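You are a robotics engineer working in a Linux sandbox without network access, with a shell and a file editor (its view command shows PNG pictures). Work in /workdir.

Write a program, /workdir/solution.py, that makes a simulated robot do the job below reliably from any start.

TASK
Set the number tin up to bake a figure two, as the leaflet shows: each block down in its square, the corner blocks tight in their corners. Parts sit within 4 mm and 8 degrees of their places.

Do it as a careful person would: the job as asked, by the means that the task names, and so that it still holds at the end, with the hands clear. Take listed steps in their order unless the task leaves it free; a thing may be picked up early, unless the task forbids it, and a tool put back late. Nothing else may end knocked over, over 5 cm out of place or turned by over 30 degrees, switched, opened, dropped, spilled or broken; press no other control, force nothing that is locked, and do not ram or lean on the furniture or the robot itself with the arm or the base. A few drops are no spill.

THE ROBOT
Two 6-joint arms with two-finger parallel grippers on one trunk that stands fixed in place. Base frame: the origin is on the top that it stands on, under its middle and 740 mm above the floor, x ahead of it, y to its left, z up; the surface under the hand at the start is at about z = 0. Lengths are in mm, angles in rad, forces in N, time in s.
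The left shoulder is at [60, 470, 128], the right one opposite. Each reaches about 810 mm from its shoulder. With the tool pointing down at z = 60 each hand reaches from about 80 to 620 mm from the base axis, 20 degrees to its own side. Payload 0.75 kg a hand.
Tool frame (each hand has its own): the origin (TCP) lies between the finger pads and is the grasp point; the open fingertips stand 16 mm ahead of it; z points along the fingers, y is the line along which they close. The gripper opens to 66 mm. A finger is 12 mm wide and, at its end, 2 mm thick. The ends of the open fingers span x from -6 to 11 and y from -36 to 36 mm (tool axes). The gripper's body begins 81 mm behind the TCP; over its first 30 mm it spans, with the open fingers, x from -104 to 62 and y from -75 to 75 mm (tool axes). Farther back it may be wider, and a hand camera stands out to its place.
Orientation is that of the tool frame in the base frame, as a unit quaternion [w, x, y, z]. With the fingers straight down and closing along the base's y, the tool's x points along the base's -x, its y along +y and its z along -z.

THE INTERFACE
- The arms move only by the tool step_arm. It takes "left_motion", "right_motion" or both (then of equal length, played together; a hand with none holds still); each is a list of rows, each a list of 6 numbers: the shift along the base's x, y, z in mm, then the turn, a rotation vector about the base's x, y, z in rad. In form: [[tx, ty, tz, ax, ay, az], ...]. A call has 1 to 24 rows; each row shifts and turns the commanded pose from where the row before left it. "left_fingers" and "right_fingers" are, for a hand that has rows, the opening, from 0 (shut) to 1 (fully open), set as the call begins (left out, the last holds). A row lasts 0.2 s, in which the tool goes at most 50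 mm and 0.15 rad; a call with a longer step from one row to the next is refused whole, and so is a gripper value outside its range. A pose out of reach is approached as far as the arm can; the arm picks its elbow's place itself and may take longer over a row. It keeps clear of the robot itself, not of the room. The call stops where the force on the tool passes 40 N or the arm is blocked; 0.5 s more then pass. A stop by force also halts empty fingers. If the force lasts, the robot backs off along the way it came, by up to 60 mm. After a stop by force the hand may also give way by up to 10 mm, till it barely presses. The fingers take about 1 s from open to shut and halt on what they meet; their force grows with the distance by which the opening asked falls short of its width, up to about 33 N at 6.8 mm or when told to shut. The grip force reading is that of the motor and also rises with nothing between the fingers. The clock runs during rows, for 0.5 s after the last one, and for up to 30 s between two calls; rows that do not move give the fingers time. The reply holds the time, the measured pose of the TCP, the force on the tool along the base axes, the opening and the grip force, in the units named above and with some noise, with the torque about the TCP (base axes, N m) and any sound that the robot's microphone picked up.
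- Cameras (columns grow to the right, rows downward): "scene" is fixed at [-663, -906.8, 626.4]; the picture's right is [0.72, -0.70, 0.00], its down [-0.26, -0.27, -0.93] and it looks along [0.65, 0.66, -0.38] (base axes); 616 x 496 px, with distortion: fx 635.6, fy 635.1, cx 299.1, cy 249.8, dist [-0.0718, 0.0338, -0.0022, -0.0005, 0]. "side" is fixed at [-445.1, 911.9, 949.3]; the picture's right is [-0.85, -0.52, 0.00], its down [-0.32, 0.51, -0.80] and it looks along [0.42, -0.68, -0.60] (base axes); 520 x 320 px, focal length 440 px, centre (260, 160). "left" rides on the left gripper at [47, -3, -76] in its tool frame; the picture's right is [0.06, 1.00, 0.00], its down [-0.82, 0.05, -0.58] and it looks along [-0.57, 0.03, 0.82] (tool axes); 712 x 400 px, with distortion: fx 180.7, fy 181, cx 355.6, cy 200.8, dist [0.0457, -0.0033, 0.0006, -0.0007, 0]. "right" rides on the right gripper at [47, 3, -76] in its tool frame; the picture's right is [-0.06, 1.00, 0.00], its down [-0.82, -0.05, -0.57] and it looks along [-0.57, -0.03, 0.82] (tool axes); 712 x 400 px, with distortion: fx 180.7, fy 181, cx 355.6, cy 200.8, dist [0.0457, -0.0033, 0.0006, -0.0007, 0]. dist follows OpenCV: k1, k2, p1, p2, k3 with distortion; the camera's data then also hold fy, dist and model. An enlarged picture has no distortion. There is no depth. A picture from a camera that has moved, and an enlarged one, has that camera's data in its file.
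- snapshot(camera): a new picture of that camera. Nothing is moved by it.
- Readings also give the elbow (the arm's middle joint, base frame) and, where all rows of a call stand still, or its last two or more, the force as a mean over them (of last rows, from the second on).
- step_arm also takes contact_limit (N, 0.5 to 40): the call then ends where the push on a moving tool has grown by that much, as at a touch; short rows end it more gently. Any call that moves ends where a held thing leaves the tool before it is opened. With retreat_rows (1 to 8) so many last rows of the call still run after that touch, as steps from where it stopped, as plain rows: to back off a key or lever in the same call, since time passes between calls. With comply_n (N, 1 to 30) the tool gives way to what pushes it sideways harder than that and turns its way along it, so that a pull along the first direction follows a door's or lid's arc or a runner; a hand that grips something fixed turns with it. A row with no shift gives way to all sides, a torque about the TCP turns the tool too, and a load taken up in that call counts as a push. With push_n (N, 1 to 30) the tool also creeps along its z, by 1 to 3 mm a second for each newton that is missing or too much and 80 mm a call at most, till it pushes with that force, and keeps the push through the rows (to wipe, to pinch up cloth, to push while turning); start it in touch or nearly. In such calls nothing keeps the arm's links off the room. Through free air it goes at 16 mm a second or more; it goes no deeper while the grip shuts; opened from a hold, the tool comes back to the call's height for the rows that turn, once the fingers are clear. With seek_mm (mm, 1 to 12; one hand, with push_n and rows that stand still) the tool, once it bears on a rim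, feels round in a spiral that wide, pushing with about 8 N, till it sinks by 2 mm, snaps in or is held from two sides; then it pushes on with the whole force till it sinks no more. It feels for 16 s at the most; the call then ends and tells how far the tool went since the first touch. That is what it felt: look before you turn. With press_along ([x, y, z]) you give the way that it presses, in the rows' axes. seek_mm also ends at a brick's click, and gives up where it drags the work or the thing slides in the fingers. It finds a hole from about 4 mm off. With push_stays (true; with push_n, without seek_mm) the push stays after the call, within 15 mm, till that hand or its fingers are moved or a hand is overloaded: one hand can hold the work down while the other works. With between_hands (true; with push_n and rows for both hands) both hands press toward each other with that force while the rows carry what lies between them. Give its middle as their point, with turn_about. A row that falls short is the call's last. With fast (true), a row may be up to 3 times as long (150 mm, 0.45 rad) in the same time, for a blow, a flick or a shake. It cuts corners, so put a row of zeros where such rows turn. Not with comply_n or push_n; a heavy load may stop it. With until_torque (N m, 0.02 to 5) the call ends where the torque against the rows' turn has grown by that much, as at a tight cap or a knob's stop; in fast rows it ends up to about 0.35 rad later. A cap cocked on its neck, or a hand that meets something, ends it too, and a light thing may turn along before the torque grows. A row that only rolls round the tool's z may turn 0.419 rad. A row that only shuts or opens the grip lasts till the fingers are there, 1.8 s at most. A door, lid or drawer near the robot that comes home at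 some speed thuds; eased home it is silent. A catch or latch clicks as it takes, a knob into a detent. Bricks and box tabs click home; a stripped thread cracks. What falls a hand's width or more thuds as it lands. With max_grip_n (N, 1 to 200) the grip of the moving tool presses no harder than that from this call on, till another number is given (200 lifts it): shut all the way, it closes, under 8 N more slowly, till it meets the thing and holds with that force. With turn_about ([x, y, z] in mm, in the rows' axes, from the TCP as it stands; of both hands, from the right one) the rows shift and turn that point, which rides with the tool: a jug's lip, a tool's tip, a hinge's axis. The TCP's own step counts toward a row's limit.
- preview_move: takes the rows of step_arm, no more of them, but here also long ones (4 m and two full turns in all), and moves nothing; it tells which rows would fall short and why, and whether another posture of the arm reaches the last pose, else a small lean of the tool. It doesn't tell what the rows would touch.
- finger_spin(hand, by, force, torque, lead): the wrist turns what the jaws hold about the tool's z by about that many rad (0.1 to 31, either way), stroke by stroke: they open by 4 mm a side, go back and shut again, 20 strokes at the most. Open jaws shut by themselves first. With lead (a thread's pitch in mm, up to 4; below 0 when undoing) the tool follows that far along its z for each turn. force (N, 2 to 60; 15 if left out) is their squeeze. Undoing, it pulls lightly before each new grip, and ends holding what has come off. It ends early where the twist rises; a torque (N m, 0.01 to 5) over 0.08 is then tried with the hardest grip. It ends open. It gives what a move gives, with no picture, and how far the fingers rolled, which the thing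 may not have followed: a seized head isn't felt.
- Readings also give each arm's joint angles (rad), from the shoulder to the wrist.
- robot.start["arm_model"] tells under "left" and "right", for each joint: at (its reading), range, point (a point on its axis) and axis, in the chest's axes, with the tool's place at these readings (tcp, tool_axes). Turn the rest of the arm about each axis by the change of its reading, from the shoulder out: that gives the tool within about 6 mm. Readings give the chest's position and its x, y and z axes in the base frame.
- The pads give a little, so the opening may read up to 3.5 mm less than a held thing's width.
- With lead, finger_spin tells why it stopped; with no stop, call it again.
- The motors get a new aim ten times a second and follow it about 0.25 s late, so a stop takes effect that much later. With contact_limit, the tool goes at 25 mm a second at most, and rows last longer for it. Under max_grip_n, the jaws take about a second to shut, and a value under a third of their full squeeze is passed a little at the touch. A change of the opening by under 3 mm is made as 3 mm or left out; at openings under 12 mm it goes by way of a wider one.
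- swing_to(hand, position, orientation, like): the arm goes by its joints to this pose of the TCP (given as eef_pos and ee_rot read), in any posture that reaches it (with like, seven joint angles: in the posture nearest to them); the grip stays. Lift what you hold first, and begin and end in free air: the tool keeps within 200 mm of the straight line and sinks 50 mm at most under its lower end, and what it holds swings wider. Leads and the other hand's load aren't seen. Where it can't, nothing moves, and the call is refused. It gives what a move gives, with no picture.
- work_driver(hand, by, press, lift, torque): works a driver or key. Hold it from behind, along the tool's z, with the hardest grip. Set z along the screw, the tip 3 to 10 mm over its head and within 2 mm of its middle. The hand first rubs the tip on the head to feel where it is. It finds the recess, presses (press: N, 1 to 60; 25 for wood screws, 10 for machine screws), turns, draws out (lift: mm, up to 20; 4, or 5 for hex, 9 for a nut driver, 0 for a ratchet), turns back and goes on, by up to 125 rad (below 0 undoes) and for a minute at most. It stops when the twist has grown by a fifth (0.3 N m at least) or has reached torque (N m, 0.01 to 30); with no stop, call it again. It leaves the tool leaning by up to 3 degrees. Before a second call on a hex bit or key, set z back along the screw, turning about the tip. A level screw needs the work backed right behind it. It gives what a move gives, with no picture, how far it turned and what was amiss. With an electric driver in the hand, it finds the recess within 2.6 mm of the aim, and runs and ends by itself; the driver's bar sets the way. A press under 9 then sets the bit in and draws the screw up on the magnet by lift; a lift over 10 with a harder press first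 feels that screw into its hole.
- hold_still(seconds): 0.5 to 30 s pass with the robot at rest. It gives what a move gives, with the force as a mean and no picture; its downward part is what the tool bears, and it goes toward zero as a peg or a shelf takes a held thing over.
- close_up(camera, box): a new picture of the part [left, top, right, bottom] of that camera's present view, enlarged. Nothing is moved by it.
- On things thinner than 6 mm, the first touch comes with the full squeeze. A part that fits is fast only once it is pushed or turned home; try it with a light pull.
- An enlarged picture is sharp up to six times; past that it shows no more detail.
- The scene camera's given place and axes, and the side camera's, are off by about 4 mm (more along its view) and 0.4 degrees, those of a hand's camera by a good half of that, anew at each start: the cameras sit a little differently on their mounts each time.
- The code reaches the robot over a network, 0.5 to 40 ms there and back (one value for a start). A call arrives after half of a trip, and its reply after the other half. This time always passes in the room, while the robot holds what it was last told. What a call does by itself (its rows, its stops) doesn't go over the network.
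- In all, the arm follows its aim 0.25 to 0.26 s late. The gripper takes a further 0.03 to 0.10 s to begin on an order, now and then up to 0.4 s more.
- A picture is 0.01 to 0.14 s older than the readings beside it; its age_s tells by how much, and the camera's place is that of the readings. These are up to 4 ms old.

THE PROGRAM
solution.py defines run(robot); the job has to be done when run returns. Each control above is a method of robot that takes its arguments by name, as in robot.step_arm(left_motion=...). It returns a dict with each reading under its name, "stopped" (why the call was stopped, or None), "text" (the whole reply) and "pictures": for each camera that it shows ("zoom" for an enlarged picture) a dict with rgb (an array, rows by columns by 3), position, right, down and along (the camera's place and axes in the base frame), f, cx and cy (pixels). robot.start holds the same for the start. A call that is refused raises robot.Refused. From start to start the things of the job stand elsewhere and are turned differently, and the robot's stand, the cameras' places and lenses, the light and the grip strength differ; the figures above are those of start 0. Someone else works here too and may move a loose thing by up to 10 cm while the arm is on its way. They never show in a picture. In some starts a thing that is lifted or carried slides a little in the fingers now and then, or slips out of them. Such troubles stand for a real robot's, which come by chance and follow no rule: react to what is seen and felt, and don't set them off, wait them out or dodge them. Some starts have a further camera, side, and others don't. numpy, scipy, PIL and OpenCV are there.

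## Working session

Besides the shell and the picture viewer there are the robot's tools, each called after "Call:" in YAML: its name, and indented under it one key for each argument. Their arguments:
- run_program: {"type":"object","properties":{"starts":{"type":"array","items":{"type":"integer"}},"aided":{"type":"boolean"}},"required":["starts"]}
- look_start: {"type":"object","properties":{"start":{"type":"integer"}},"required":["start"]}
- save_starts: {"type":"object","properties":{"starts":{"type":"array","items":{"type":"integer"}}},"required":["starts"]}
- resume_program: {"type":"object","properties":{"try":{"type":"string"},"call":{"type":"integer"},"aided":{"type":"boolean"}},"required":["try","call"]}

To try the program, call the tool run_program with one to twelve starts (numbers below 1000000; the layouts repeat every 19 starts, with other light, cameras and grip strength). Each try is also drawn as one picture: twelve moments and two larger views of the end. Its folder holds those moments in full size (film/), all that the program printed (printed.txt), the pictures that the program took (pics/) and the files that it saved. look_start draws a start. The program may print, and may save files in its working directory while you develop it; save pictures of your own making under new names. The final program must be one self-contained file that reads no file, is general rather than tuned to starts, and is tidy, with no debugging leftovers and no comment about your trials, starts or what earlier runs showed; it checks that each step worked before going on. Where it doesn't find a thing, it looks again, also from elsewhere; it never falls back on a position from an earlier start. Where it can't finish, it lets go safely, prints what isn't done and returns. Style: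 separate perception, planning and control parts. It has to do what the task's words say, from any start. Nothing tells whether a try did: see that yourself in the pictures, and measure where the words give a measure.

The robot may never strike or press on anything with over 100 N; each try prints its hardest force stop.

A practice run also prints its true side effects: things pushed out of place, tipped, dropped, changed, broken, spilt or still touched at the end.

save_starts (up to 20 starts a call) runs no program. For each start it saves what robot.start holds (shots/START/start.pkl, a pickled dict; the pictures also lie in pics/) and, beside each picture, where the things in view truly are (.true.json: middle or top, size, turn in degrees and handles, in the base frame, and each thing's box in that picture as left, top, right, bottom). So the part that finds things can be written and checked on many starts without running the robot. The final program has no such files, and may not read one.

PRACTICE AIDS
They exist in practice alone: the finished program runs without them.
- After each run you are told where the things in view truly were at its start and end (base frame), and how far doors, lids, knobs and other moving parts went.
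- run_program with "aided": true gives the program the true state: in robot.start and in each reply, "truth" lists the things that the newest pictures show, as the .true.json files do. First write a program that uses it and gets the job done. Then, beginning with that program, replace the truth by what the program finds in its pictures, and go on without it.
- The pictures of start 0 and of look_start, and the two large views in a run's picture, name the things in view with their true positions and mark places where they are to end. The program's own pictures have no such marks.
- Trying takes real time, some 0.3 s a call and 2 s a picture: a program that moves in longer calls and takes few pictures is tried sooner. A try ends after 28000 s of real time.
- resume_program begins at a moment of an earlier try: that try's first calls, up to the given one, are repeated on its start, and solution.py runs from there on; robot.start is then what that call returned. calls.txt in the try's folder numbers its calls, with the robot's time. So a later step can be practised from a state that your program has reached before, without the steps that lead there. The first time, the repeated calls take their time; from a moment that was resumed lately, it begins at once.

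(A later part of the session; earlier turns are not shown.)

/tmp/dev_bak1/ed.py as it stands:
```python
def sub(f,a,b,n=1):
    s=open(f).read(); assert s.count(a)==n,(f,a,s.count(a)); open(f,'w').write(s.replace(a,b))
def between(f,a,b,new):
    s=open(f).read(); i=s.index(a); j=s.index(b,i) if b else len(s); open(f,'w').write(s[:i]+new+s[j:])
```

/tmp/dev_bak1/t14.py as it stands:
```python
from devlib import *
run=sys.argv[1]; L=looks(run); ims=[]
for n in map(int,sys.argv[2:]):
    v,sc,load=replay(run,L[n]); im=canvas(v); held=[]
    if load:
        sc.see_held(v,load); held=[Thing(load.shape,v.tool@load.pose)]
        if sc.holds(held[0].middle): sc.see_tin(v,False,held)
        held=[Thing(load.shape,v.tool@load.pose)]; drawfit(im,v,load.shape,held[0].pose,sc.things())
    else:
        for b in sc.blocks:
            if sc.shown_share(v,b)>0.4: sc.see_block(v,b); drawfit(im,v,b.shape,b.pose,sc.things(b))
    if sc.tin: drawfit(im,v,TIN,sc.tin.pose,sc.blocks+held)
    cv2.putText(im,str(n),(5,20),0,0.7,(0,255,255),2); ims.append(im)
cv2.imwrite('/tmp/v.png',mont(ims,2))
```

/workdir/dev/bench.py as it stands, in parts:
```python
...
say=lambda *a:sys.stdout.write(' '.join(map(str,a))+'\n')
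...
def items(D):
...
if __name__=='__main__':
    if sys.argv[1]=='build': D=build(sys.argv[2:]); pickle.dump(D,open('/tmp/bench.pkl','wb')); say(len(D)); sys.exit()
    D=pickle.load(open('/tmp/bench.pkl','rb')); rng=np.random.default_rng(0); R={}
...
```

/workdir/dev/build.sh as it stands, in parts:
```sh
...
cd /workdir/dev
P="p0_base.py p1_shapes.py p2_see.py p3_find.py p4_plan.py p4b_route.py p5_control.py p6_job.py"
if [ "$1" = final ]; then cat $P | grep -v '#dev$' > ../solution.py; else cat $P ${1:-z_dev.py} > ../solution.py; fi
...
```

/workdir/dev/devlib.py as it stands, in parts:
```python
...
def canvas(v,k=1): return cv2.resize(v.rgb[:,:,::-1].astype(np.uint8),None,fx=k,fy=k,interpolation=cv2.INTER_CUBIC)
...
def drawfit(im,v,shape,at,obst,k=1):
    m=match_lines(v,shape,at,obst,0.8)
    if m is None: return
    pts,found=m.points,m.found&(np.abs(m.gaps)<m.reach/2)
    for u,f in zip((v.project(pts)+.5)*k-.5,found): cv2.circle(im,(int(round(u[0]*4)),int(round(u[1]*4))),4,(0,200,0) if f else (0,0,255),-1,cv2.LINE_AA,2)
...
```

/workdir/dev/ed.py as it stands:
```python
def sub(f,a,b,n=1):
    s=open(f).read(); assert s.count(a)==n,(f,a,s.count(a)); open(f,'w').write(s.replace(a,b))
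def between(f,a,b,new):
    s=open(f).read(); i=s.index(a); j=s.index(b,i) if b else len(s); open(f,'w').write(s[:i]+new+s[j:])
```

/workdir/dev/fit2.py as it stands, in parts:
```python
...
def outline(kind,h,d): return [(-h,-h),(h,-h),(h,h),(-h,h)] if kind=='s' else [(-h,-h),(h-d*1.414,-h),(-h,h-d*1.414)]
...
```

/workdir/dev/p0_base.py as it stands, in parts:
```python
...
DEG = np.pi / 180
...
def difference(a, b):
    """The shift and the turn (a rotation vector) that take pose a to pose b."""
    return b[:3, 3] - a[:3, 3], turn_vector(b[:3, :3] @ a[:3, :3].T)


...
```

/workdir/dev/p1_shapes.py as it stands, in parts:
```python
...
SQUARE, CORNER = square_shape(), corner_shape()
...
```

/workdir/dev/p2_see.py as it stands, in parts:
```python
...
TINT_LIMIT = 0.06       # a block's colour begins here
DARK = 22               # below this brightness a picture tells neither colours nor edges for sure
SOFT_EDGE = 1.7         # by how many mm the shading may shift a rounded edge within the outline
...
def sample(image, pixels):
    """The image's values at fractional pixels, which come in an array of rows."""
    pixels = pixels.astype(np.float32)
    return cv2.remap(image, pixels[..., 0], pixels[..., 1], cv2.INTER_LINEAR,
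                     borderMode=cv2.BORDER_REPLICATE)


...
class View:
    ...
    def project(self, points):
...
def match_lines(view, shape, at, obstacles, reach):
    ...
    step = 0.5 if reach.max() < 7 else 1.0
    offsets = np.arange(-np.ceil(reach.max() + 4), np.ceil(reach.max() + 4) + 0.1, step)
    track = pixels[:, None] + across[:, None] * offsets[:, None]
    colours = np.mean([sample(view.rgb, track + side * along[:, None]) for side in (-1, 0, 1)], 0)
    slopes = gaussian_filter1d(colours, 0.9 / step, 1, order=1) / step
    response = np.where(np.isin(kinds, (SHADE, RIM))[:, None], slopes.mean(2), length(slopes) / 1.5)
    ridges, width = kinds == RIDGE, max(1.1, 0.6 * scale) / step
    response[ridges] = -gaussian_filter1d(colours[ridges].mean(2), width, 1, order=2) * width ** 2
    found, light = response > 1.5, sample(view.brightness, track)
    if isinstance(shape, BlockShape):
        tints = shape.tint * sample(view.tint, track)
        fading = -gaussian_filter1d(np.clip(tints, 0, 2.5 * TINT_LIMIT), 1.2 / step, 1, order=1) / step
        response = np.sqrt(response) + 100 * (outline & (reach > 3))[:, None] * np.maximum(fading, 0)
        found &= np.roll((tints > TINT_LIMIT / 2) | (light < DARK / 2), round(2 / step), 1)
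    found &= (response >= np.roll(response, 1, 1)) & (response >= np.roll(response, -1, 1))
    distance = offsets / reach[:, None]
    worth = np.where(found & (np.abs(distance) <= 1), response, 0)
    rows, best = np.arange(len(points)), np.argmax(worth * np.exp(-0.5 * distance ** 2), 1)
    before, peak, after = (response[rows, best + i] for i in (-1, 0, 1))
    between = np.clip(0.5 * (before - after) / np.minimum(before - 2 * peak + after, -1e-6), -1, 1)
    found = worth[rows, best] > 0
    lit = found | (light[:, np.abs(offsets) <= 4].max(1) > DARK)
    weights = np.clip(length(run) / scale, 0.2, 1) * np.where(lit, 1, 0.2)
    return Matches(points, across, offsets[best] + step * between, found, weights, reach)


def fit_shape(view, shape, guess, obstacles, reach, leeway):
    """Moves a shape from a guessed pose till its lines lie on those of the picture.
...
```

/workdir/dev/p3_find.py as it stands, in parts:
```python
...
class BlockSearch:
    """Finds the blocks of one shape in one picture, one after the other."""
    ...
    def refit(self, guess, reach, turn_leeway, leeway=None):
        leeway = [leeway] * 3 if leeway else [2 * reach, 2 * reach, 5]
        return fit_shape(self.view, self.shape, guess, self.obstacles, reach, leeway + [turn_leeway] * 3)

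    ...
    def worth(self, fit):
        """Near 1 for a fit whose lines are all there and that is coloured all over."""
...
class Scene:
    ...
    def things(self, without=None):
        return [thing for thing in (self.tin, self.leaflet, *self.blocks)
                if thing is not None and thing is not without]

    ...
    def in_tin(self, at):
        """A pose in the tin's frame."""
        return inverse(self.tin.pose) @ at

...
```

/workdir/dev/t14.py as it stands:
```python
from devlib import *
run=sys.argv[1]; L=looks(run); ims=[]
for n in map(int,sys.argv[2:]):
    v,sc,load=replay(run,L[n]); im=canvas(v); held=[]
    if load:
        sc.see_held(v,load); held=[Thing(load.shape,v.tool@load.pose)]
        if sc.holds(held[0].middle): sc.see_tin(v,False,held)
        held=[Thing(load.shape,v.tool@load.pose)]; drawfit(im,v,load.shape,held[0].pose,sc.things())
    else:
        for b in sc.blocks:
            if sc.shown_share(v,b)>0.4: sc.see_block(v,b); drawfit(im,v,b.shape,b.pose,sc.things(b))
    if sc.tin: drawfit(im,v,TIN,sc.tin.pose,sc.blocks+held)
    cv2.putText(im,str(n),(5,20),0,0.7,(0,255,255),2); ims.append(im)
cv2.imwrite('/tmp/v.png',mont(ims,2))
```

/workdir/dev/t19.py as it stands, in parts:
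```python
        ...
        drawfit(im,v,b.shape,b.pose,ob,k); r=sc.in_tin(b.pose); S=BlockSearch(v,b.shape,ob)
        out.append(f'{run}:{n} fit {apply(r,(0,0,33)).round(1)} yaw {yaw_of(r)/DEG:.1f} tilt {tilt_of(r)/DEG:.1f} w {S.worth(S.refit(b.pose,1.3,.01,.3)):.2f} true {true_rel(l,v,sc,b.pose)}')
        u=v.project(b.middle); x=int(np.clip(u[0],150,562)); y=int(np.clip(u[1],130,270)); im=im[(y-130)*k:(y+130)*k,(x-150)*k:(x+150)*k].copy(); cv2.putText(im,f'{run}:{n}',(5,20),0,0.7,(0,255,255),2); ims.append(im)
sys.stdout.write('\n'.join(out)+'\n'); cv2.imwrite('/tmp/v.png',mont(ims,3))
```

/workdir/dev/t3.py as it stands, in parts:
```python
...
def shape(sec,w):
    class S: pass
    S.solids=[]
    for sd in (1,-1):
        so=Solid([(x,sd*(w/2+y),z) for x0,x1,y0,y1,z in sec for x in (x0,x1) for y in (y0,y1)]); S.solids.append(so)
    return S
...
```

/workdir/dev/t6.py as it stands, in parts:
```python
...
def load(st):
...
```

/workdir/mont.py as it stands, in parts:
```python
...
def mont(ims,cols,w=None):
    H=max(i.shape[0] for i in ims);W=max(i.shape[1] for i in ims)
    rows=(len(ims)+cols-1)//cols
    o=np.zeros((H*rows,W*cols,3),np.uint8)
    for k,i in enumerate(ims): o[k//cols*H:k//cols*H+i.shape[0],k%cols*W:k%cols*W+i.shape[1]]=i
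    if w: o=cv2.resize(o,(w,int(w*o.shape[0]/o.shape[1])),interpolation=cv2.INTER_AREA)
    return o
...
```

```bash
cd /workdir/dev; python - <<'E'
from ed import *
f='p2_see.py'
between(f,"    if isinstance(shape, BlockShape):\n        tints","    found &= (response >=",'''    if isinstance(shape, BlockShape):
        tints = shape.tint * sample(view.tint, track)
        fading = -gaussian_filter1d(np.clip(tints, 0, 2.5 * TINT_LIMIT), 1.2 / step, 1, order=1) / step
        chroma = gaussian_filter1d(shape.tint * (colours / view.white) @ (1, -1, 0), 0.7 / step, 1)
        kept = chroma / np.maximum(np.maximum.accumulate(chroma, 1), 4)
        kept = np.where(outline[:, None], np.clip(np.roll(kept, round(KB / step), 1) / KK, 0, 1), 1)
        response = np.sqrt(response)
        favour = (1 + KF * (outline & (reach > KR))[:, None] * np.maximum(fading, 0) / np.maximum(response, 1)) * kept
        found &= np.roll(tints > TINT_LIMIT / 2, round(2 / step), 1) & (kept > KM)
''')
sub(f,"    found, light = response > 1.5,","    favour = 1\n    found, light = response > 1.5,")
sub(f,"(np.abs(distance) <= 1), response, 0)","(np.abs(distance) <= 1), response * favour, 0)")
sub(f,"DARK = 22 ","import os; KB,KK,KF,KR,KM=eval(os.environ.get('K','2,0.6,100,3,0.2'))\nDARK = 22 ")
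E
for K in 2,0.01,100,3,-1 2,0.6,100,3,0.2 ; do (K=$K python bench.py run > /tmp/b$K.txt) & done; wait; for K in 2,0.01,100,3,-1 2,0.6,100,3,0.2 ; do echo $K; cat /tmp/b$K.txt; done
```

```text
2,0.01,100,3,-1
('corner', 'back') 26 ok 1.00 xy 1.97 z 0.90+-2.56 tilt 1.95 yaw 0.53 bad 10 12:384 t7:295 t7:401 t7:413
('corner', 'far') 55 ok 1.00 xy 1.65 z -0.04+-2.40 tilt 1.42 yaw 0.45 bad 13 t7:405 t3:343 t3:627 t3:683
('corner', 'held') 4 ok 1.00 xy 1.51 z -0.61+-2.83 tilt 0.91 yaw 1.06 bad 1 t7:162
('corner', 'open') 48 ok 1.00 xy 1.59 z 1.33+-2.91 tilt 1.76 yaw 0.63 bad 20 12:215 12:227 12:239 12:251
('corner', 'side') 22 ok 1.00 xy 1.92 z -0.18+-2.67 tilt 1.97 yaw 0.39 bad 7 t7:411 t3:436 t3:664 t3:744
('square', 'back') 29 ok 1.00 xy 0.93 z -0.14+-1.00 tilt 0.99 yaw 0.39 bad 3 12:139 t7:43 t3:74
('square', 'far') 73 ok 1.00 xy 1.28 z -1.41+-1.01 tilt 1.07 yaw 0.34 bad 4 t3:155 t3:294 t3:535 t3:779
('square', 'held') 3 ok 1.00 xy 0.58 z -0.84+-1.22 tilt 1.16 yaw 0.35 bad 0
('square', 'open') 18 ok 1.00 xy 0.81 z 0.16+-0.96 tilt 1.00 yaw 0.36 bad 2 t3:72 t3:840
('square', 'side') 89 ok 1.00 xy 1.89 z 0.42+-2.27 tilt 1.69 yaw 0.52 bad 15 12:122 12:163 t7:146 t7:441
2,0.6,100,3,0.2
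('corner', 'back') 26 ok 1.00 xy 1.92 z -1.06+-0.95 tilt 2.25 yaw 0.51 bad 4 t7:295 t7:413 t3:348 t3:666
('corner', 'far') 55 ok 1.00 xy 1.70 z -1.07+-2.07 tilt 1.59 yaw 0.44 bad 10 12:387 t7:405 t7:480 t3:627
('corner', 'held') 4 ok 1.00 xy 1.82 z -1.44+-2.47 tilt 1.82 yaw 1.19 bad 1 t7:162
('corner', 'open') 48 ok 1.00 xy 1.80 z 0.21+-2.45 tilt 2.17 yaw 0.64 bad 10 t7:165 t7:177 t7:189 t7:439
('corner', 'side') 22 ok 1.00 xy 1.74 z -1.45+-1.10 tilt 1.26 yaw 0.40 bad 3 t3:826 t3:878 t3:878
('square', 'back') 29 ok 1.00 xy 0.94 z -0.17+-1.01 tilt 0.96 yaw 0.38 bad 2 12:139 t3:74
('square', 'far') 73 ok 1.00 xy 1.26 z -1.40+-0.99 tilt 1.10 yaw 0.32 bad 5 t3:155 t3:294 t3:432 t3:535
('square', 'held') 3 ok 1.00 xy 0.85 z -0.97+-1.35 tilt 1.14 yaw 0.38 bad 0
('square', 'open') 18 ok 1.00 xy 1.06 z 0.18+-0.92 tilt 1.54 yaw 0.33 bad 3 t7:241 t3:72 t3:840
('square', 'side') 89 ok 1.00 xy 1.82 z 0.31+-1.97 tilt 1.75 yaw 0.48 bad 19 12:122 12:163 t7:146 t7:313
```

```bash
cd /workdir/dev; cat > t20.py <<'E'
from bench import *
D=pickle.load(open('/tmp/bench.pkl','rb')); ims=[]
want=[(a.split(':')[0],int(n)) for a in sys.argv[1:] for n in a.split(':')[1].split(',')]
for run,n,v,sc,b,kind in items([d for d in D if (d[0].split('start')[1],d[1]) in want]):
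    if kind in('side',) or b.shape is SQUARE and kind=='far': continue
    t=b.pose; S=BlockSearch(v,b.shape,sc.things(b)); A=fit_shape(v,b.shape,t,S.obstacles,2,(1.5,1.5,.2,.003,.003,.03)); B=S.refit(t,4,.1)
    d=lambda f:(difference(sc.in_tin(t),sc.in_tin(f.pose))[0].round(1),(difference(sc.in_tin(t),sc.in_tin(f.pose))[1]/DEG).round(1),round(S.worth(f),2))
    say(run,n,kind,d(A),d(B)); k=3; im=canvas(v,k); im=(255*(im/255.)**0.6).astype(np.uint8); drawfit(im,v,b.shape,A.pose,S.obstacles,k)
    u=v.project(b.middle+15*Z); x=int(np.clip(u[0],150,562)); y=int(np.clip(u[1],100,300)); im=im[(y-100)*k:(y+100)*k,(x-150)*k:(x+150)*k].copy(); cv2.putText(im,f'{run}:{n}',(5,20),0,0.7,(0,255,255),2); ims.append(im)
cv2.imwrite('/tmp/v.png',mont(ims,2))
E
python t20.py 7:165,295,439 3:348
```

```text
013_start7 165 open (array([1.2, 0. , 0.2]), array([-0.2,  0.2,  0.8]), np.float64(0.64)) (array([-1.3,  0.6,  4.6]), array([2.1, 1.4, 1.5]), np.float64(0.91))
013_start7 295 back (array([-0.7,  0.5, -0.1]), array([ 0.1, -0. ,  0.6]), np.float64(0.89)) (array([-0.9,  0.8, -1.4]), array([0.1, 0.2, 0.6]), np.float64(0.88))
013_start7 439 open (array([ 0.6, -0.6, -0.1]), array([ 0.1, -0. , -0.6]), np.float64(0.91)) (array([ 0.5, -0.5, -0.5]), array([ 0.1,  0.1, -0.6]), np.float64(0.92))
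013_start3 348 back (array([-1. ,  0.7, -0.2]), array([ 0.2, -0.3, -0. ]), np.float64(0.85)) (array([-0.4,  0.6, -0.9]), array([-0. , -0.8, -0.2]), np.float64(0.83))
```

View /tmp/v.png

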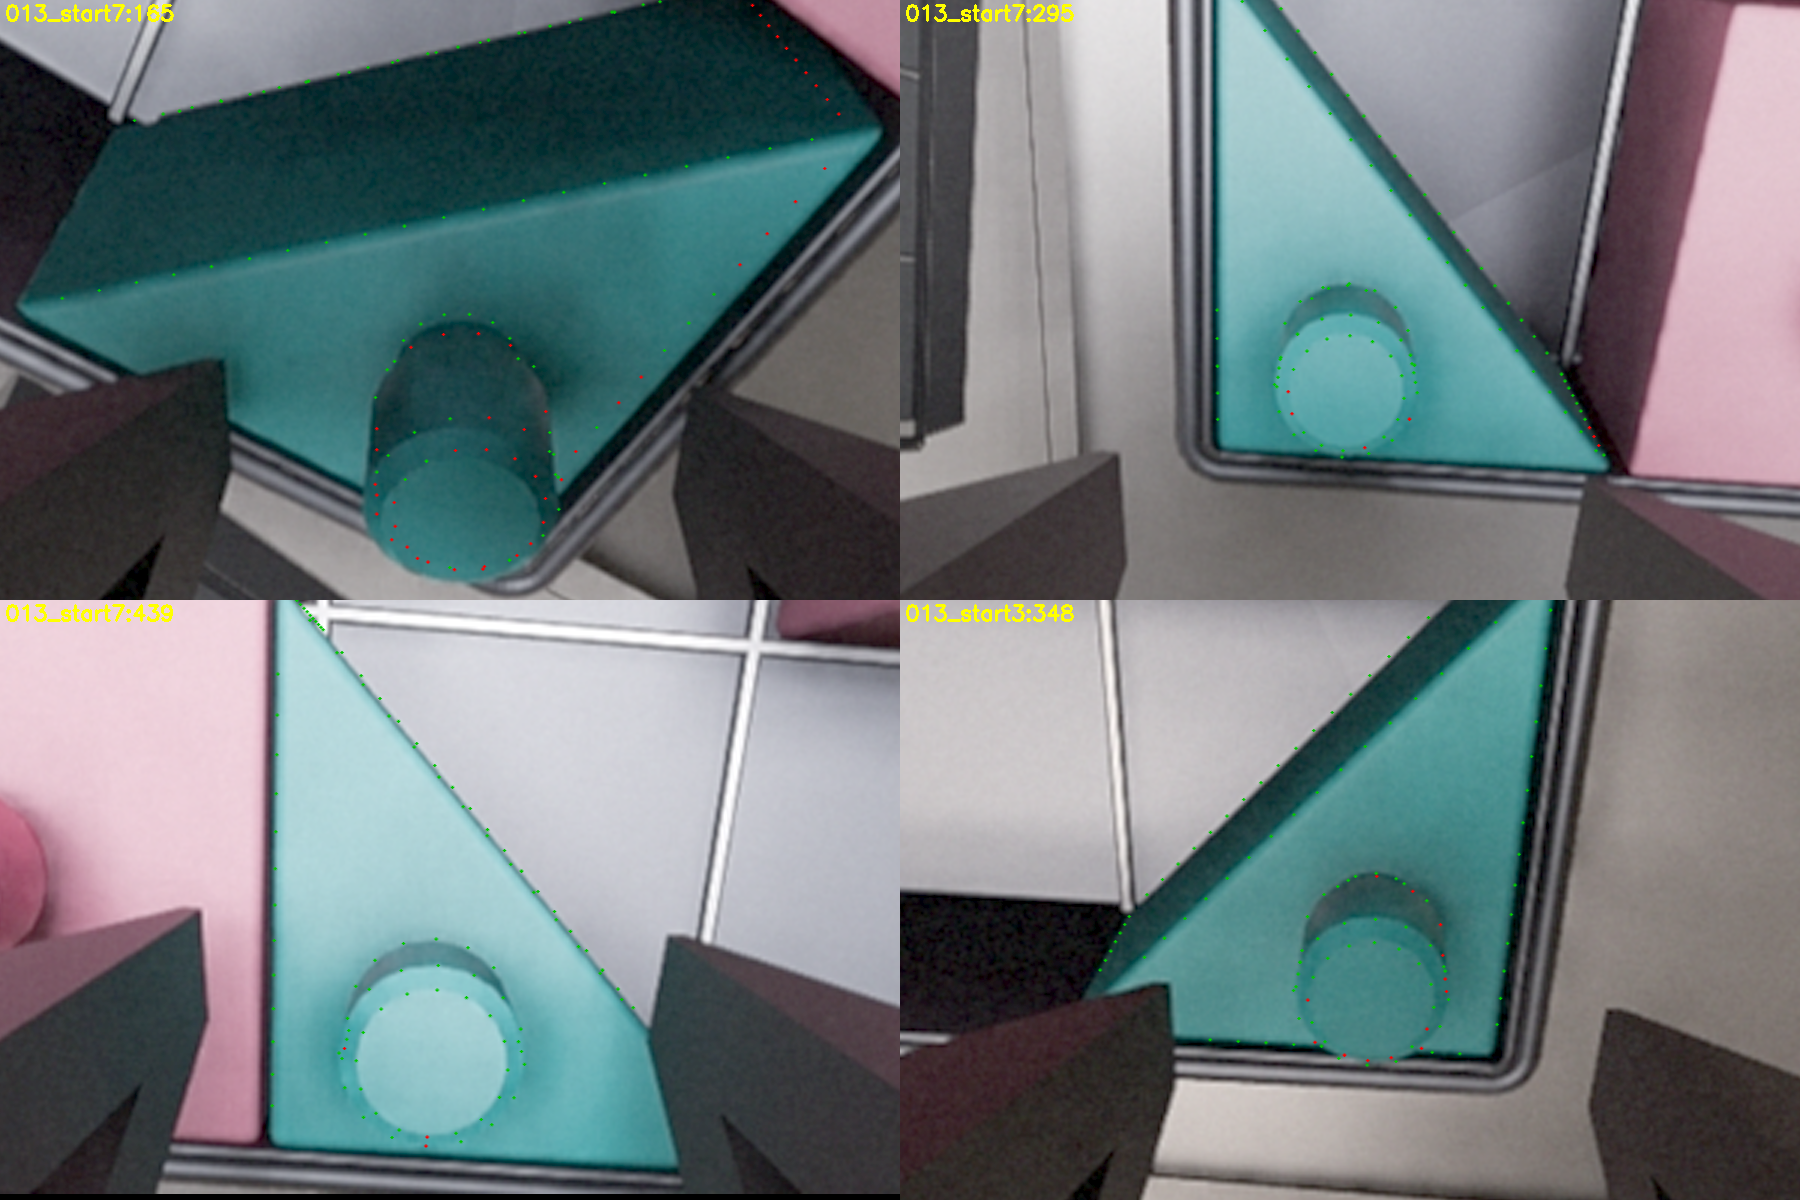

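```bash
cd /workdir/dev; awk '/pic 146/,/pic 177/' ../runs/013_start7/log.txt | cut -c1-120; python t14.py 7 149 151 157 160 165 222 >/dev/null
```

```text
    [pic 146]
      held worth 0.88 moved [ 0.9 -0.2 -0. ] [-0.2  0.7 -0.2]
      tin near hits 49 support 0.48
      tin hits 95 support 0.81 moved [-4.9  5.7 -1.1] [-2.1  1.2  0. ]
   z 98: off aim [ 5.7 -6.6  5.6] [ 2.1 -1.   0.2]
    [pic 148]
      held worth 0.87 moved [-0.   0.2 -0. ] [-0.1 -0.3  0.1]
      tin near hits 67 support 0.75
      tin hits 86 support 0.99 moved [-3.  -1.8  2.9] [ 2.8 -0.6  0.3]
   z 60: off aim [ 2.7  5.6 -4. ] [-2.9  0.4 -0.1]
    [pic 150]
      held worth 0.85 moved [ 0.1  0.2 -0.1] [ 0.1  0.  -0.1]
      tin hits 92 support 0.98 moved [ 0.9 -0.6  0.3] [ 0.1 -0.   0.2]
   z 60: off aim [-4.5  0.1 -3.1] [ 0.2  0.5 -0.3]
    [pic 152]
      held worth 0.84 moved [ 0.  -0.3  0.1] [0.1 0.1 0.1]
      tin hits 90 support 1.00 moved [ 0.  -0.   0.2] [ 0.  0. -0.]
   z 60: off aim [-1.1  1.  -0.2] [ 0.1  0.2 -0. ]
    [pic 154]
      held worth 0.90 moved [-0.2  0.4 -0.7] [-0.3 -0.3 -0.2]
      tin hits 56 support 0.98 moved [-0.2  0.8 -0.1] [ 0.1  0.  -0.1]
   z 16: off aim [ 1.8 -2.4  3.3] [-0.1 -0.6  0.5]
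    [pic 156]
      held worth 0.86 moved [ 0.5 -0.2  0.1] [ 0.3 -0.3  0.2]
      tin hits 66 support 0.98 moved [-0.9 -1.9  0.5] [-0.3  0.  -0. ]
   z 10: off aim [-0.6  0.9 -3.1] [ 0.4 -0.3 -0.6]
   settled [1.2 0.5 1.3]
   pressed [ 0.3 -0.9 -1.5]
    [pic 162]
      held worth 0.82 moved [-0.1 -0.1 -0.1] [0.  0.  0.1]
      tin near hits 51 support 0.80
      tin hits 60 support 0.92 moved [ 1.2  1.7 -6.7] [-2.5 -2.1 -1.2]
   z 4: off aim [-1.1  0.5  3.1] [2.5 2.6 1.4]
    [pic 165]
      tin hits 65 support 0.92 moved [-0.   0.1 -0.1] [-0.  0. -0.]
      corner at [436. 137.  31.] worth 0.83 moved [-0.2 -1.2  2.3] [-0.5 -1.5 -0.8]
      seat top left corner: [-1.2 -0.7  5.5] [2.1 1.1 0.6]
   width 13.3
    [pic 168]
      held worth 0.86 moved [-0.2  0.3  1.1] [-0.8  0.4 -0.2]
      tin hits 66 support 0.88 moved [-0.  -0.3  0. ] [-0.  -0.1  0.2]
   z 10: off aim [-1.3  0.2  2.3] [2.5 2.3 0.9]
   settled [-0.3 -1.6 -1.7]
   pressed [ 0.6 -1.6  4.1]
    [pic 174]
      held worth 0.89 moved [1.8 0.3 0.1] [-0.5  2.4 -0.5]
      tin hits 61 support 0.93 moved [-0.2  0.1 -0.9] [ 0.1  0.  -0.1]
   z 4: off aim [-0.8 -1.8  4.5] [-1.3  1.9  0.6]
    [pic 177]Traceback (most recent call last):
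  File "/workdir/dev/t14.py", line 4, in <module>
    v,sc,load=replay(run,L[n]); im=canvas(v); held=[]
                         ~^^^
KeyError: 149
```

View /tmp/v.png

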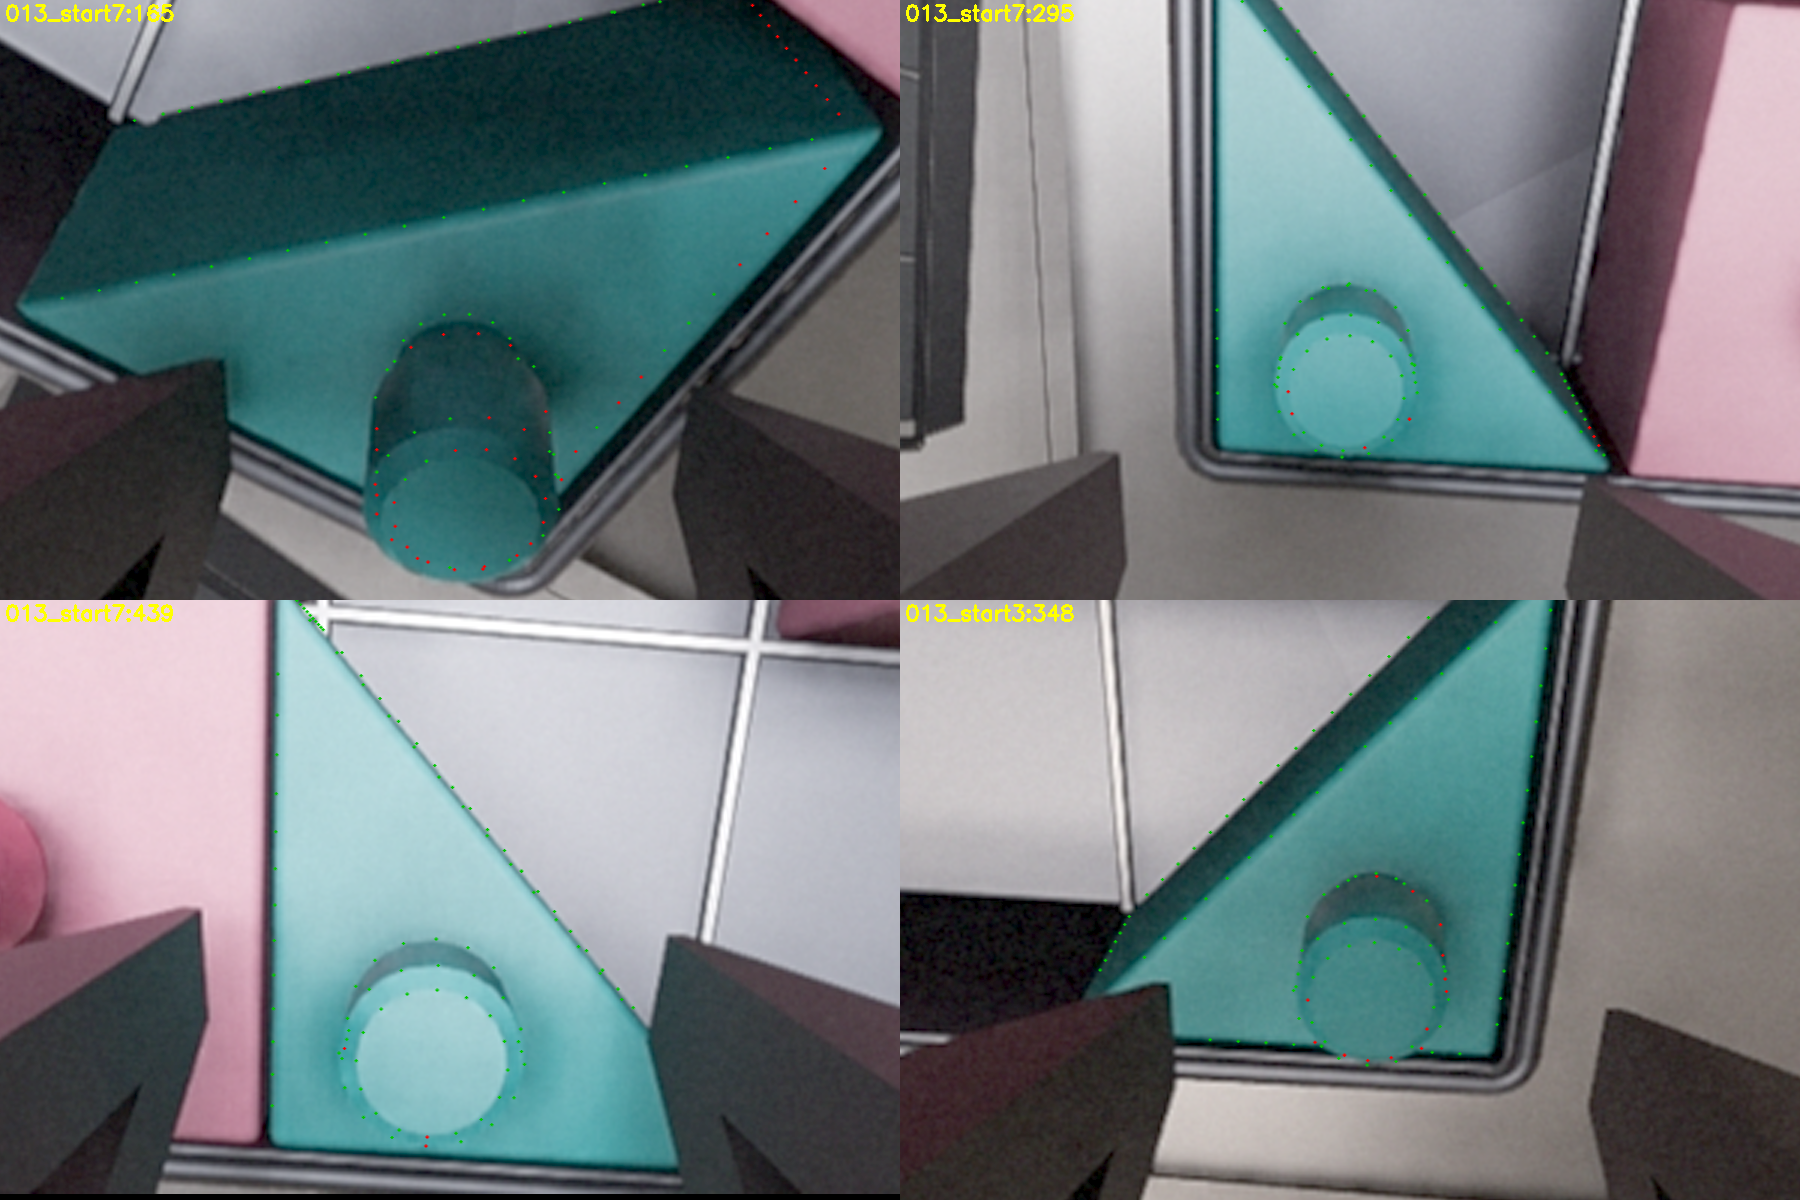

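```bash
cd /workdir/dev; ls; wc -l p*.py z_dev.py; cat build.sh; cat p0_base.py p1_shapes.py
```

```text
bench.py
build.sh
cal.py
cal1.py
cal2.py
devlib.py
ed.py
fit0.py
fit1.py
fit2.py
kin.py
old_p0_base.py
p0_base.py
p1_shapes.py
p2_see.py
p3_find.py
p4_plan.py
p4b_route.py
p5_control.py
p6_job.py
sumry.py
t1.py
t10.py
t10b.py
t11.py
t12.py
t13.py
t14.py
t15.py
t16.py
t17.py
t18.py
t19.py
t2.py
t20.py
t3.py
t4.py
t5.py
t6.py
t7.py
t8.py
t9.py
x1.py
x2.py
x3.py
x4.py
x_ctl.py
z_dev.py
  173 p0_base.py
  191 p1_shapes.py
  288 p2_see.py
  262 p3_find.py
  184 p4_plan.py
  274 p4b_route.py
  163 p5_control.py
  406 p6_job.py
   33 z_dev.py
 1974 total
#!/bin/sh
# build.sh: development build;  build.sh final: without the development lines
cd /workdir/dev
P="p0_base.py p1_shapes.py p2_see.py p3_find.py p4_plan.py p4b_route.py p5_control.py p6_job.py"
if [ "$1" = final ]; then cat $P | grep -v '#dev$' > ../solution.py; else cat $P ${1:-z_dev.py} > ../solution.py; fi
python -m py_compile ../solution.py && wc -l ../solution.py
"""Sets the number tin up for a figure two with two arms and their hand cameras.

Lengths are in mm and angles in rad. A pose is a 4 x 4 matrix. The parts of this file:
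geometry, the things' shapes, perception, planning, control, and the job itself.
"""
from dataclasses import dataclass, field
from functools import cached_property, lru_cache
from itertools import chain

import cv2
import numpy as np
from scipy.ndimage import gaussian_filter1d
from scipy.spatial import ConvexHull
from scipy.spatial.transform import Rotation

# ======================================================================================
# Geometry
# ======================================================================================

X, Y, Z = np.eye(3)
DEG = np.pi / 180


def length(v):
    return np.linalg.norm(v, axis=-1)


def dot(a, b):
    return np.sum(a * b, -1)


def unit(v):
    return np.asarray(v, float) / np.maximum(length(v), 1e-12)[..., None]


def turn(vector):
    """The rotation matrix of a rotation vector."""
    return Rotation.from_rotvec(vector).as_matrix()


def about(axis, angles):
    """The rotation about an axis by an angle, or a stack of them."""
    return turn(np.multiply.outer(angles, axis))


def turn_vector(matrix):
    return Rotation.from_matrix(matrix).as_rotvec()


def angle_between(a, b):
    return np.arccos(np.clip(dot(unit(a), unit(b)), -1, 1))


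def turn_between(a, b):
    """The smallest rotation that takes direction a to direction b."""
    return turn(unit(np.cross(a, b) + 1e-9 * X) * angle_between(a, b))


def wrap(angle, period=2 * np.pi):
    return (angle + period / 2) % period - period / 2


def pose(position=(0, 0, 0), rotation=np.eye(3)):
    """One pose, or a stack of them if positions or rotations are stacked."""
    stack = np.broadcast_shapes(np.shape(position)[:-1], np.shape(rotation)[:-2])
    result = np.zeros(stack + (4, 4))
    result[..., :3, :3], result[..., :3, 3], result[..., 3, 3] = rotation, position, 1
    return result


def flat_pose(x, y, z, yaw):
    return pose((x, y, z), turn(Z * yaw))


def inverse(t):
    return np.linalg.inv(t)


def rotate(t, vectors):
    return np.asarray(vectors, float) @ np.swapaxes(t[..., :3, :3], -1, -2)


def apply(t, points):
    """Points of a pose's frame in the outer frame; a stack of poses gives a stack of them."""
    return rotate(t, points) + (t[..., None, :3, 3] if np.ndim(points) > 1 else t[..., :3, 3])


def shifted(t, shift):
    return pose(t[..., :3, 3] + shift, t[..., :3, :3])


def turned(t, spin, pivot):
    """Pose t turned by a rotation vector about a point."""
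    return pose(pivot - turn(spin) @ pivot, turn(spin)) @ t


def yaw_of(t):
    return float(np.arctan2(t[1, 0] - t[0, 1], t[0, 0] + t[1, 1]))


def tilt_of(t):
    return angle_between(t[..., :3, 2], Z)


def difference(a, b):
    """The shift and the turn (a rotation vector) that take pose a to pose b."""
    return b[:3, 3] - a[:3, 3], turn_vector(b[:3, :3] @ a[:3, :3].T)


def blend(a, b, share):
    shift, spin = difference(a, b)
    return pose(a[:3, 3] + share * shift, turn(share * spin) @ a[:3, :3])


def grid(*axes):
    return np.stack(np.meshgrid(*axes, indexing="ij"), -1).reshape(-1, len(axes)).astype(float)


def spaced(a, b, step, margin=0.0):
    """Points along the segment from a to b that keep a margin from its ends."""
    a, b = np.asarray(a, float), np.asarray(b, float)
    count = max(2, round((length(b - a) - 2 * margin) / step) + 1)
    return a + np.linspace(margin, length(b - a) - margin, count)[:, None] * unit(b - a)


def compass(count):
    """Level unit vectors, evenly spread."""
    angles = np.arange(count) * 2 * np.pi / count
    return np.c_[np.cos(angles), np.sin(angles), np.zeros(count)]


class Solid:
    """The convex hull of some corners."""

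    def __init__(self, corners):
        self.corners = np.asarray(corners, float)
        planes = np.unique(np.round(ConvexHull(self.corners).equations, 4) + 0.0, axis=0)
        self.normals, self.offsets = planes[:, :3], -planes[:, 3]

    @classmethod
    def prism(cls, outline, low, high):
        return cls([(p[0], p[1], z) for z in (low, high) for p in outline])

    @classmethod
    def box(cls, xs, ys, zs):
        return cls(grid(xs, ys, zs))

    def distance(self, points):
        """A lower bound of the points' distance from the solid, below 0 inside it."""
        return np.max(points @ self.normals.T - self.offsets, -1)

    def hides(self, eye, points, grow):
        """Whether the solid, grown on all sides, lies between the eye and each point."""
        rate = (points - eye) @ self.normals.T
        rate[np.abs(rate) < 1e-9] = 1e-9
        crossing = (self.offsets + grow - self.normals @ eye) / rate
        enter = np.max(np.where(rate < 0, crossing, 0.0), -1)
        leave = np.min(np.where(rate > 0, crossing, 1.0), -1)
        return enter < leave

    def edges(self):
        """Each edge as its two ends and the normals of the two faces that meet in it."""
        on_face = np.abs(self.corners @ self.normals.T - self.offsets) < 0.1
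        for i, j in zip(*np.triu_indices(len(self.corners), 1)):
            faces = self.normals[on_face[i] & on_face[j]]
            if len(faces) == 2:
                yield self.corners[i], self.corners[j], faces[0], faces[1]

    @cached_property
    def wire(self):
        """Points along all edges."""
        return np.unique(np.vstack([spaced(a, b, 12) for a, b, _, _ in self.edges()]), axis=0)


# ======================================================================================
# Shapes
# ======================================================================================

PITCH = 52.0            # of the tin's squares
TIN_FLOOR = 4.0         # heights above the table
TIN_RIB = 5.5
TIN_RIM = 50.0
BOARD_TOP = 8.0         # of the boards that the blocks come on
BLOCK_HALF = 25.5
BLOCK_FOOT = 3.7        # heights above a block's underside
BLOCK_TOP = 45.0
KNOB_TOP = 66.0
KNOB_RADIUS = 7.5
FINGER_TIP = 16.0       # ahead of the TCP
FULL_OPENING = 66.0
PAD = np.array([3.0, 0.0, 8.0])     # where the fingers hold a knob's middle, in the tool's frame

# How a line of a shape shows in a picture.
EDGE = 0                # any change of colour
CURVE = 1               # the same, but only where it is the shape's outline
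SHADE = 2               # dark inside and light outside
RIM = 3                 # the same, but only where it is the shape's outline
RIDGE = 4               # a thin light line


class Shape:
    """Solids that fill a thing, and points along the lines that it shows in a picture.

    Each line is (points, tangents, one face's normal, the other's, rounding radius, kind).
    """

    def __init__(self, solids, lines):
        self.solids = solids
        self.corners = np.vstack([solid.corners for solid in solids])
        self.middle = solids[0].corners.mean(0)
        self.points, self.tangents, self.first, self.second = (
            np.vstack([np.broadcast_to(line[i], line[0].shape) for line in lines])
            for i in range(4))
        self.radii, self.kinds = (
            np.concatenate([np.full(len(line[0]), line[i]) for line in lines]) for i in (4, 5))

    def facing(self, eyes):
        """Which line points show from each eye, and which of them are on the outline."""
        first, second = (eyes @ normals.T > dot(normals, self.points)
                         for normals in (self.first, self.second))
        outline = first != second
        shows = first | second | (self.kinds == SHADE)
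        return np.where(np.isin(self.kinds, (CURVE, RIM)), outline, shows), outline

    def lines_from(self, eye):
        """Points, tangents, outward directions, kinds and outline flags of what the eye sees."""
        shows, outline = self.facing(eye)
        middle = self.first + self.second
        axis = self.points - (self.radii / (1 + dot(self.first, self.second)))[:, None] * middle
        grazing = unit(np.cross(axis - eye, self.tangents))
        grazing *= np.sign(dot(grazing, middle))[:, None]
        outward = np.where(outline[:, None], grazing, unit(middle))
        points = axis + self.radii[:, None] * outward
        for solid in self.solids:
            shows &= (self.kinds == RIM) | ~solid.hides(eye, points, -0.4)
        return tuple(a[shows] for a in (points, self.tangents, outward, self.kinds, outline))


def lines_of(solid, step, margin, radius=0.0, wanted=lambda a, b: True):
    return [(spaced(a, b, step, min(margin, length(b - a) / 3)), unit(b - a), n, m, radius, EDGE)
            for a, b, n, m in solid.edges() if wanted(a, b)]


class BlockShape(Shape):
    """A block on an inset foot with a knob on top. Its origin is its square's middle, below."""

    def __init__(self, name, tint, outline, foot, knob, turns):
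        self.name, self.tint = name, tint
        self.knob = np.array([*knob, 0.0])
        self.symmetries = pose(rotation=about(Z, np.arange(turns) * 2 * np.pi / turns))
        self.body = Solid.prism(outline, BLOCK_FOOT, BLOCK_TOP)
        foot, ring = Solid.prism(foot, 0, BLOCK_FOOT), compass(16)
        head = Solid.prism(self.knob + KNOB_RADIUS * ring, 51.5, 64)
        neck = Solid.prism(self.knob + 5.75 * ring, BLOCK_TOP, KNOB_TOP)
        lines = lines_of(self.body, 3.3, 4, 0.5)
        lines += lines_of(foot, 5, 5, 0.5, lambda a, b: a[2] == b[2] == 0)
        around = np.cross(Z, ring)
        lines += [(self.knob + 6 * ring + KNOB_TOP * Z, around, Z, unit(ring + Z), 0, EDGE),
                  (self.knob + KNOB_RADIUS * ring + 64 * Z, around, unit(ring + Z), ring, 0, EDGE),
                  (self.knob + KNOB_RADIUS * ring + 51.5 * Z, around, -Z, ring, 0, CURVE),
                  (self.knob + 5.75 * ring + BLOCK_TOP * Z, around, ring, ring, 0, EDGE)]
        lines += [(spaced(a, b, 3, 1.5), Z, n, m, KNOB_RADIUS, CURVE)
                  for a, b, n, m in head.edges() if a[2] != b[2]]
        super().__init__([self.body, foot, head, neck], lines)
        self.wire = np.vstack([self.body.wire, foot.wire, head.corners[::4]])
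        self.inside = np.vstack([self.middle + 0.75 * (self.body.corners - self.middle),
                                 self.knob + 57 * Z])

    def nearest_twin(self, at, other):
        """Of the poses that look the same as this one, the nearest to another, and its angle to it."""
        twins = at @ self.symmetries
        angles = length(turn_vector(twins[:, :3, :3] @ other[:3, :3].T))
        return twins[np.argmin(angles)], angles.min()

    def resting_attitudes(self, count):
        """The rotations that set it on its foot and on each side, turned all round the upright."""
        spins = about(Z, np.arange(count) * 2 * np.pi / count)
        return [spins @ turn_between(down, -Z)
                for down in (-Z, *(n for n in self.body.normals if abs(n[2]) < 0.5))]


def square_shape():
    corners = grid((-1, 1), (-1, 1))
    return BlockShape("square", 1, BLOCK_HALF * corners, 24.0 * corners, (0, 0), 4)


def corner_shape():
    """Half a square, with its right angle at (-x, -y)."""
    outline = [(-BLOCK_HALF, -BLOCK_HALF), (25.1, -BLOCK_HALF), (-BLOCK_HALF, 25.1)]
    foot = [(-24, -24), (21.9, -24), (-24, 21.9)]
    return BlockShape("corner", -1, outline, foot, (-10.4, -10.4), 1)


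def tin_shape():
    """The tin's x runs from the figure's foot to its head; its origin is on the table."""
    half = np.array([2.5, 1.5, 0]) * PITCH
    solids, lines = [], []
    for out in compass(4).round():
        along = np.cross(Z, out)
        middle, side = out * half, along * half
        solids.append(Solid([middle + a * out + b * (side + 4 * along) + c * Z
                             for a, b, c in grid((0, 4), (-1, 1), (0, TIN_RIM))]))
        wall = spaced(middle - side, middle + side, 4, 5)
        lines += [(wall - 0.8 * out + (TIN_FLOOR + 0.6) * Z, along, -out, -out, 0, SHADE),
                  (wall + 4.9 * out + TIN_RIM * Z, along, out, Z, 2, RIM)]
    for across, along, count in ((X, Y, 5), (Y, X, 3)):
        for i in range(1, count):
            middle = (i - count / 2) * PITCH * across + TIN_RIB * Z
            rib = spaced(middle - along * half, middle + along * half, 4, 4)
            lines.append((rib, along, Z, Z, 0, RIDGE))
    return Shape(solids, lines)


def leaflet_shape():
    """A sheet that leans back, toward +x, on a prop; its origin is the middle of its foot."""
    stand = Solid([(x, y, z) for y in (-210, 210) for x, z in ((0, 0), (134, 265), (193, 0))])
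    return Shape([stand], lines_of(stand, 10, 10, 0, lambda a, b: max(a[0], b[0]) < 150))


@lru_cache
def fingers_shape(opening):
    """Both fingers in the tool's frame. Sections are x from, x to, y from, y to and z."""
    taper = ((-2, 8.5, 0, 1.5, FINGER_TIP), (-22, 20, 5, 23, -37))
    belly = ((-22, 21, 5, 23, -37), (-25, 26, 5, 24, -43), (-25, 26, 5, 24, -50),
             (-20, 20, 5, 28, -76))
    outline = (((8.4, 1.1, FINGER_TIP), (11.9, 11.9, -4), X),
               ((8.4, 0.1, FINGER_TIP), (-1.6, 0.1, FINGER_TIP), -Y),
               ((-1.6, 0.1, FINGER_TIP), (-8.8, 2.1, -4), -Y))
    solids, lines, out = [], [], Y * opening / 2
    for side in ((1, 1, 1), (1, -1, 1)):
        solids += [Solid([(out + (x, y, s[4])) * side for s in part for x in s[:2] for y in s[2:4]])
                   for part in (taper, belly)]
        for a, b, normal in outline:
            a, b, normal = (out + a) * side, (out + b) * side, normal * side
            lines.append((spaced(a, b, 1.5, 2), unit(b - a), normal, normal, 0, SHADE))
    return Shape(solids, lines)


SQUARE, CORNER = square_shape(), corner_shape()
TIN, LEAFLET = tin_shape(), leaflet_shape()


@dataclass(eq=False)
class Thing:
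    shape: Shape
    pose: np.ndarray

    @property
    def middle(self):
        return apply(self.pose, self.shape.middle)

    @property
    def lowest(self):
        return apply(self.pose, self.shape.corners)[:, 2].min()

    def distance(self, points):
        local = apply(inverse(self.pose), points)
        return np.min([solid.distance(local) for solid in self.shape.solids], 0)

    def hides(self, eye, points, grow):
        back = inverse(self.pose)
        eye, points = apply(back, eye), apply(back, points)
        return np.any([solid.hides(eye, points, grow) for solid in self.shape.solids], 0)
```

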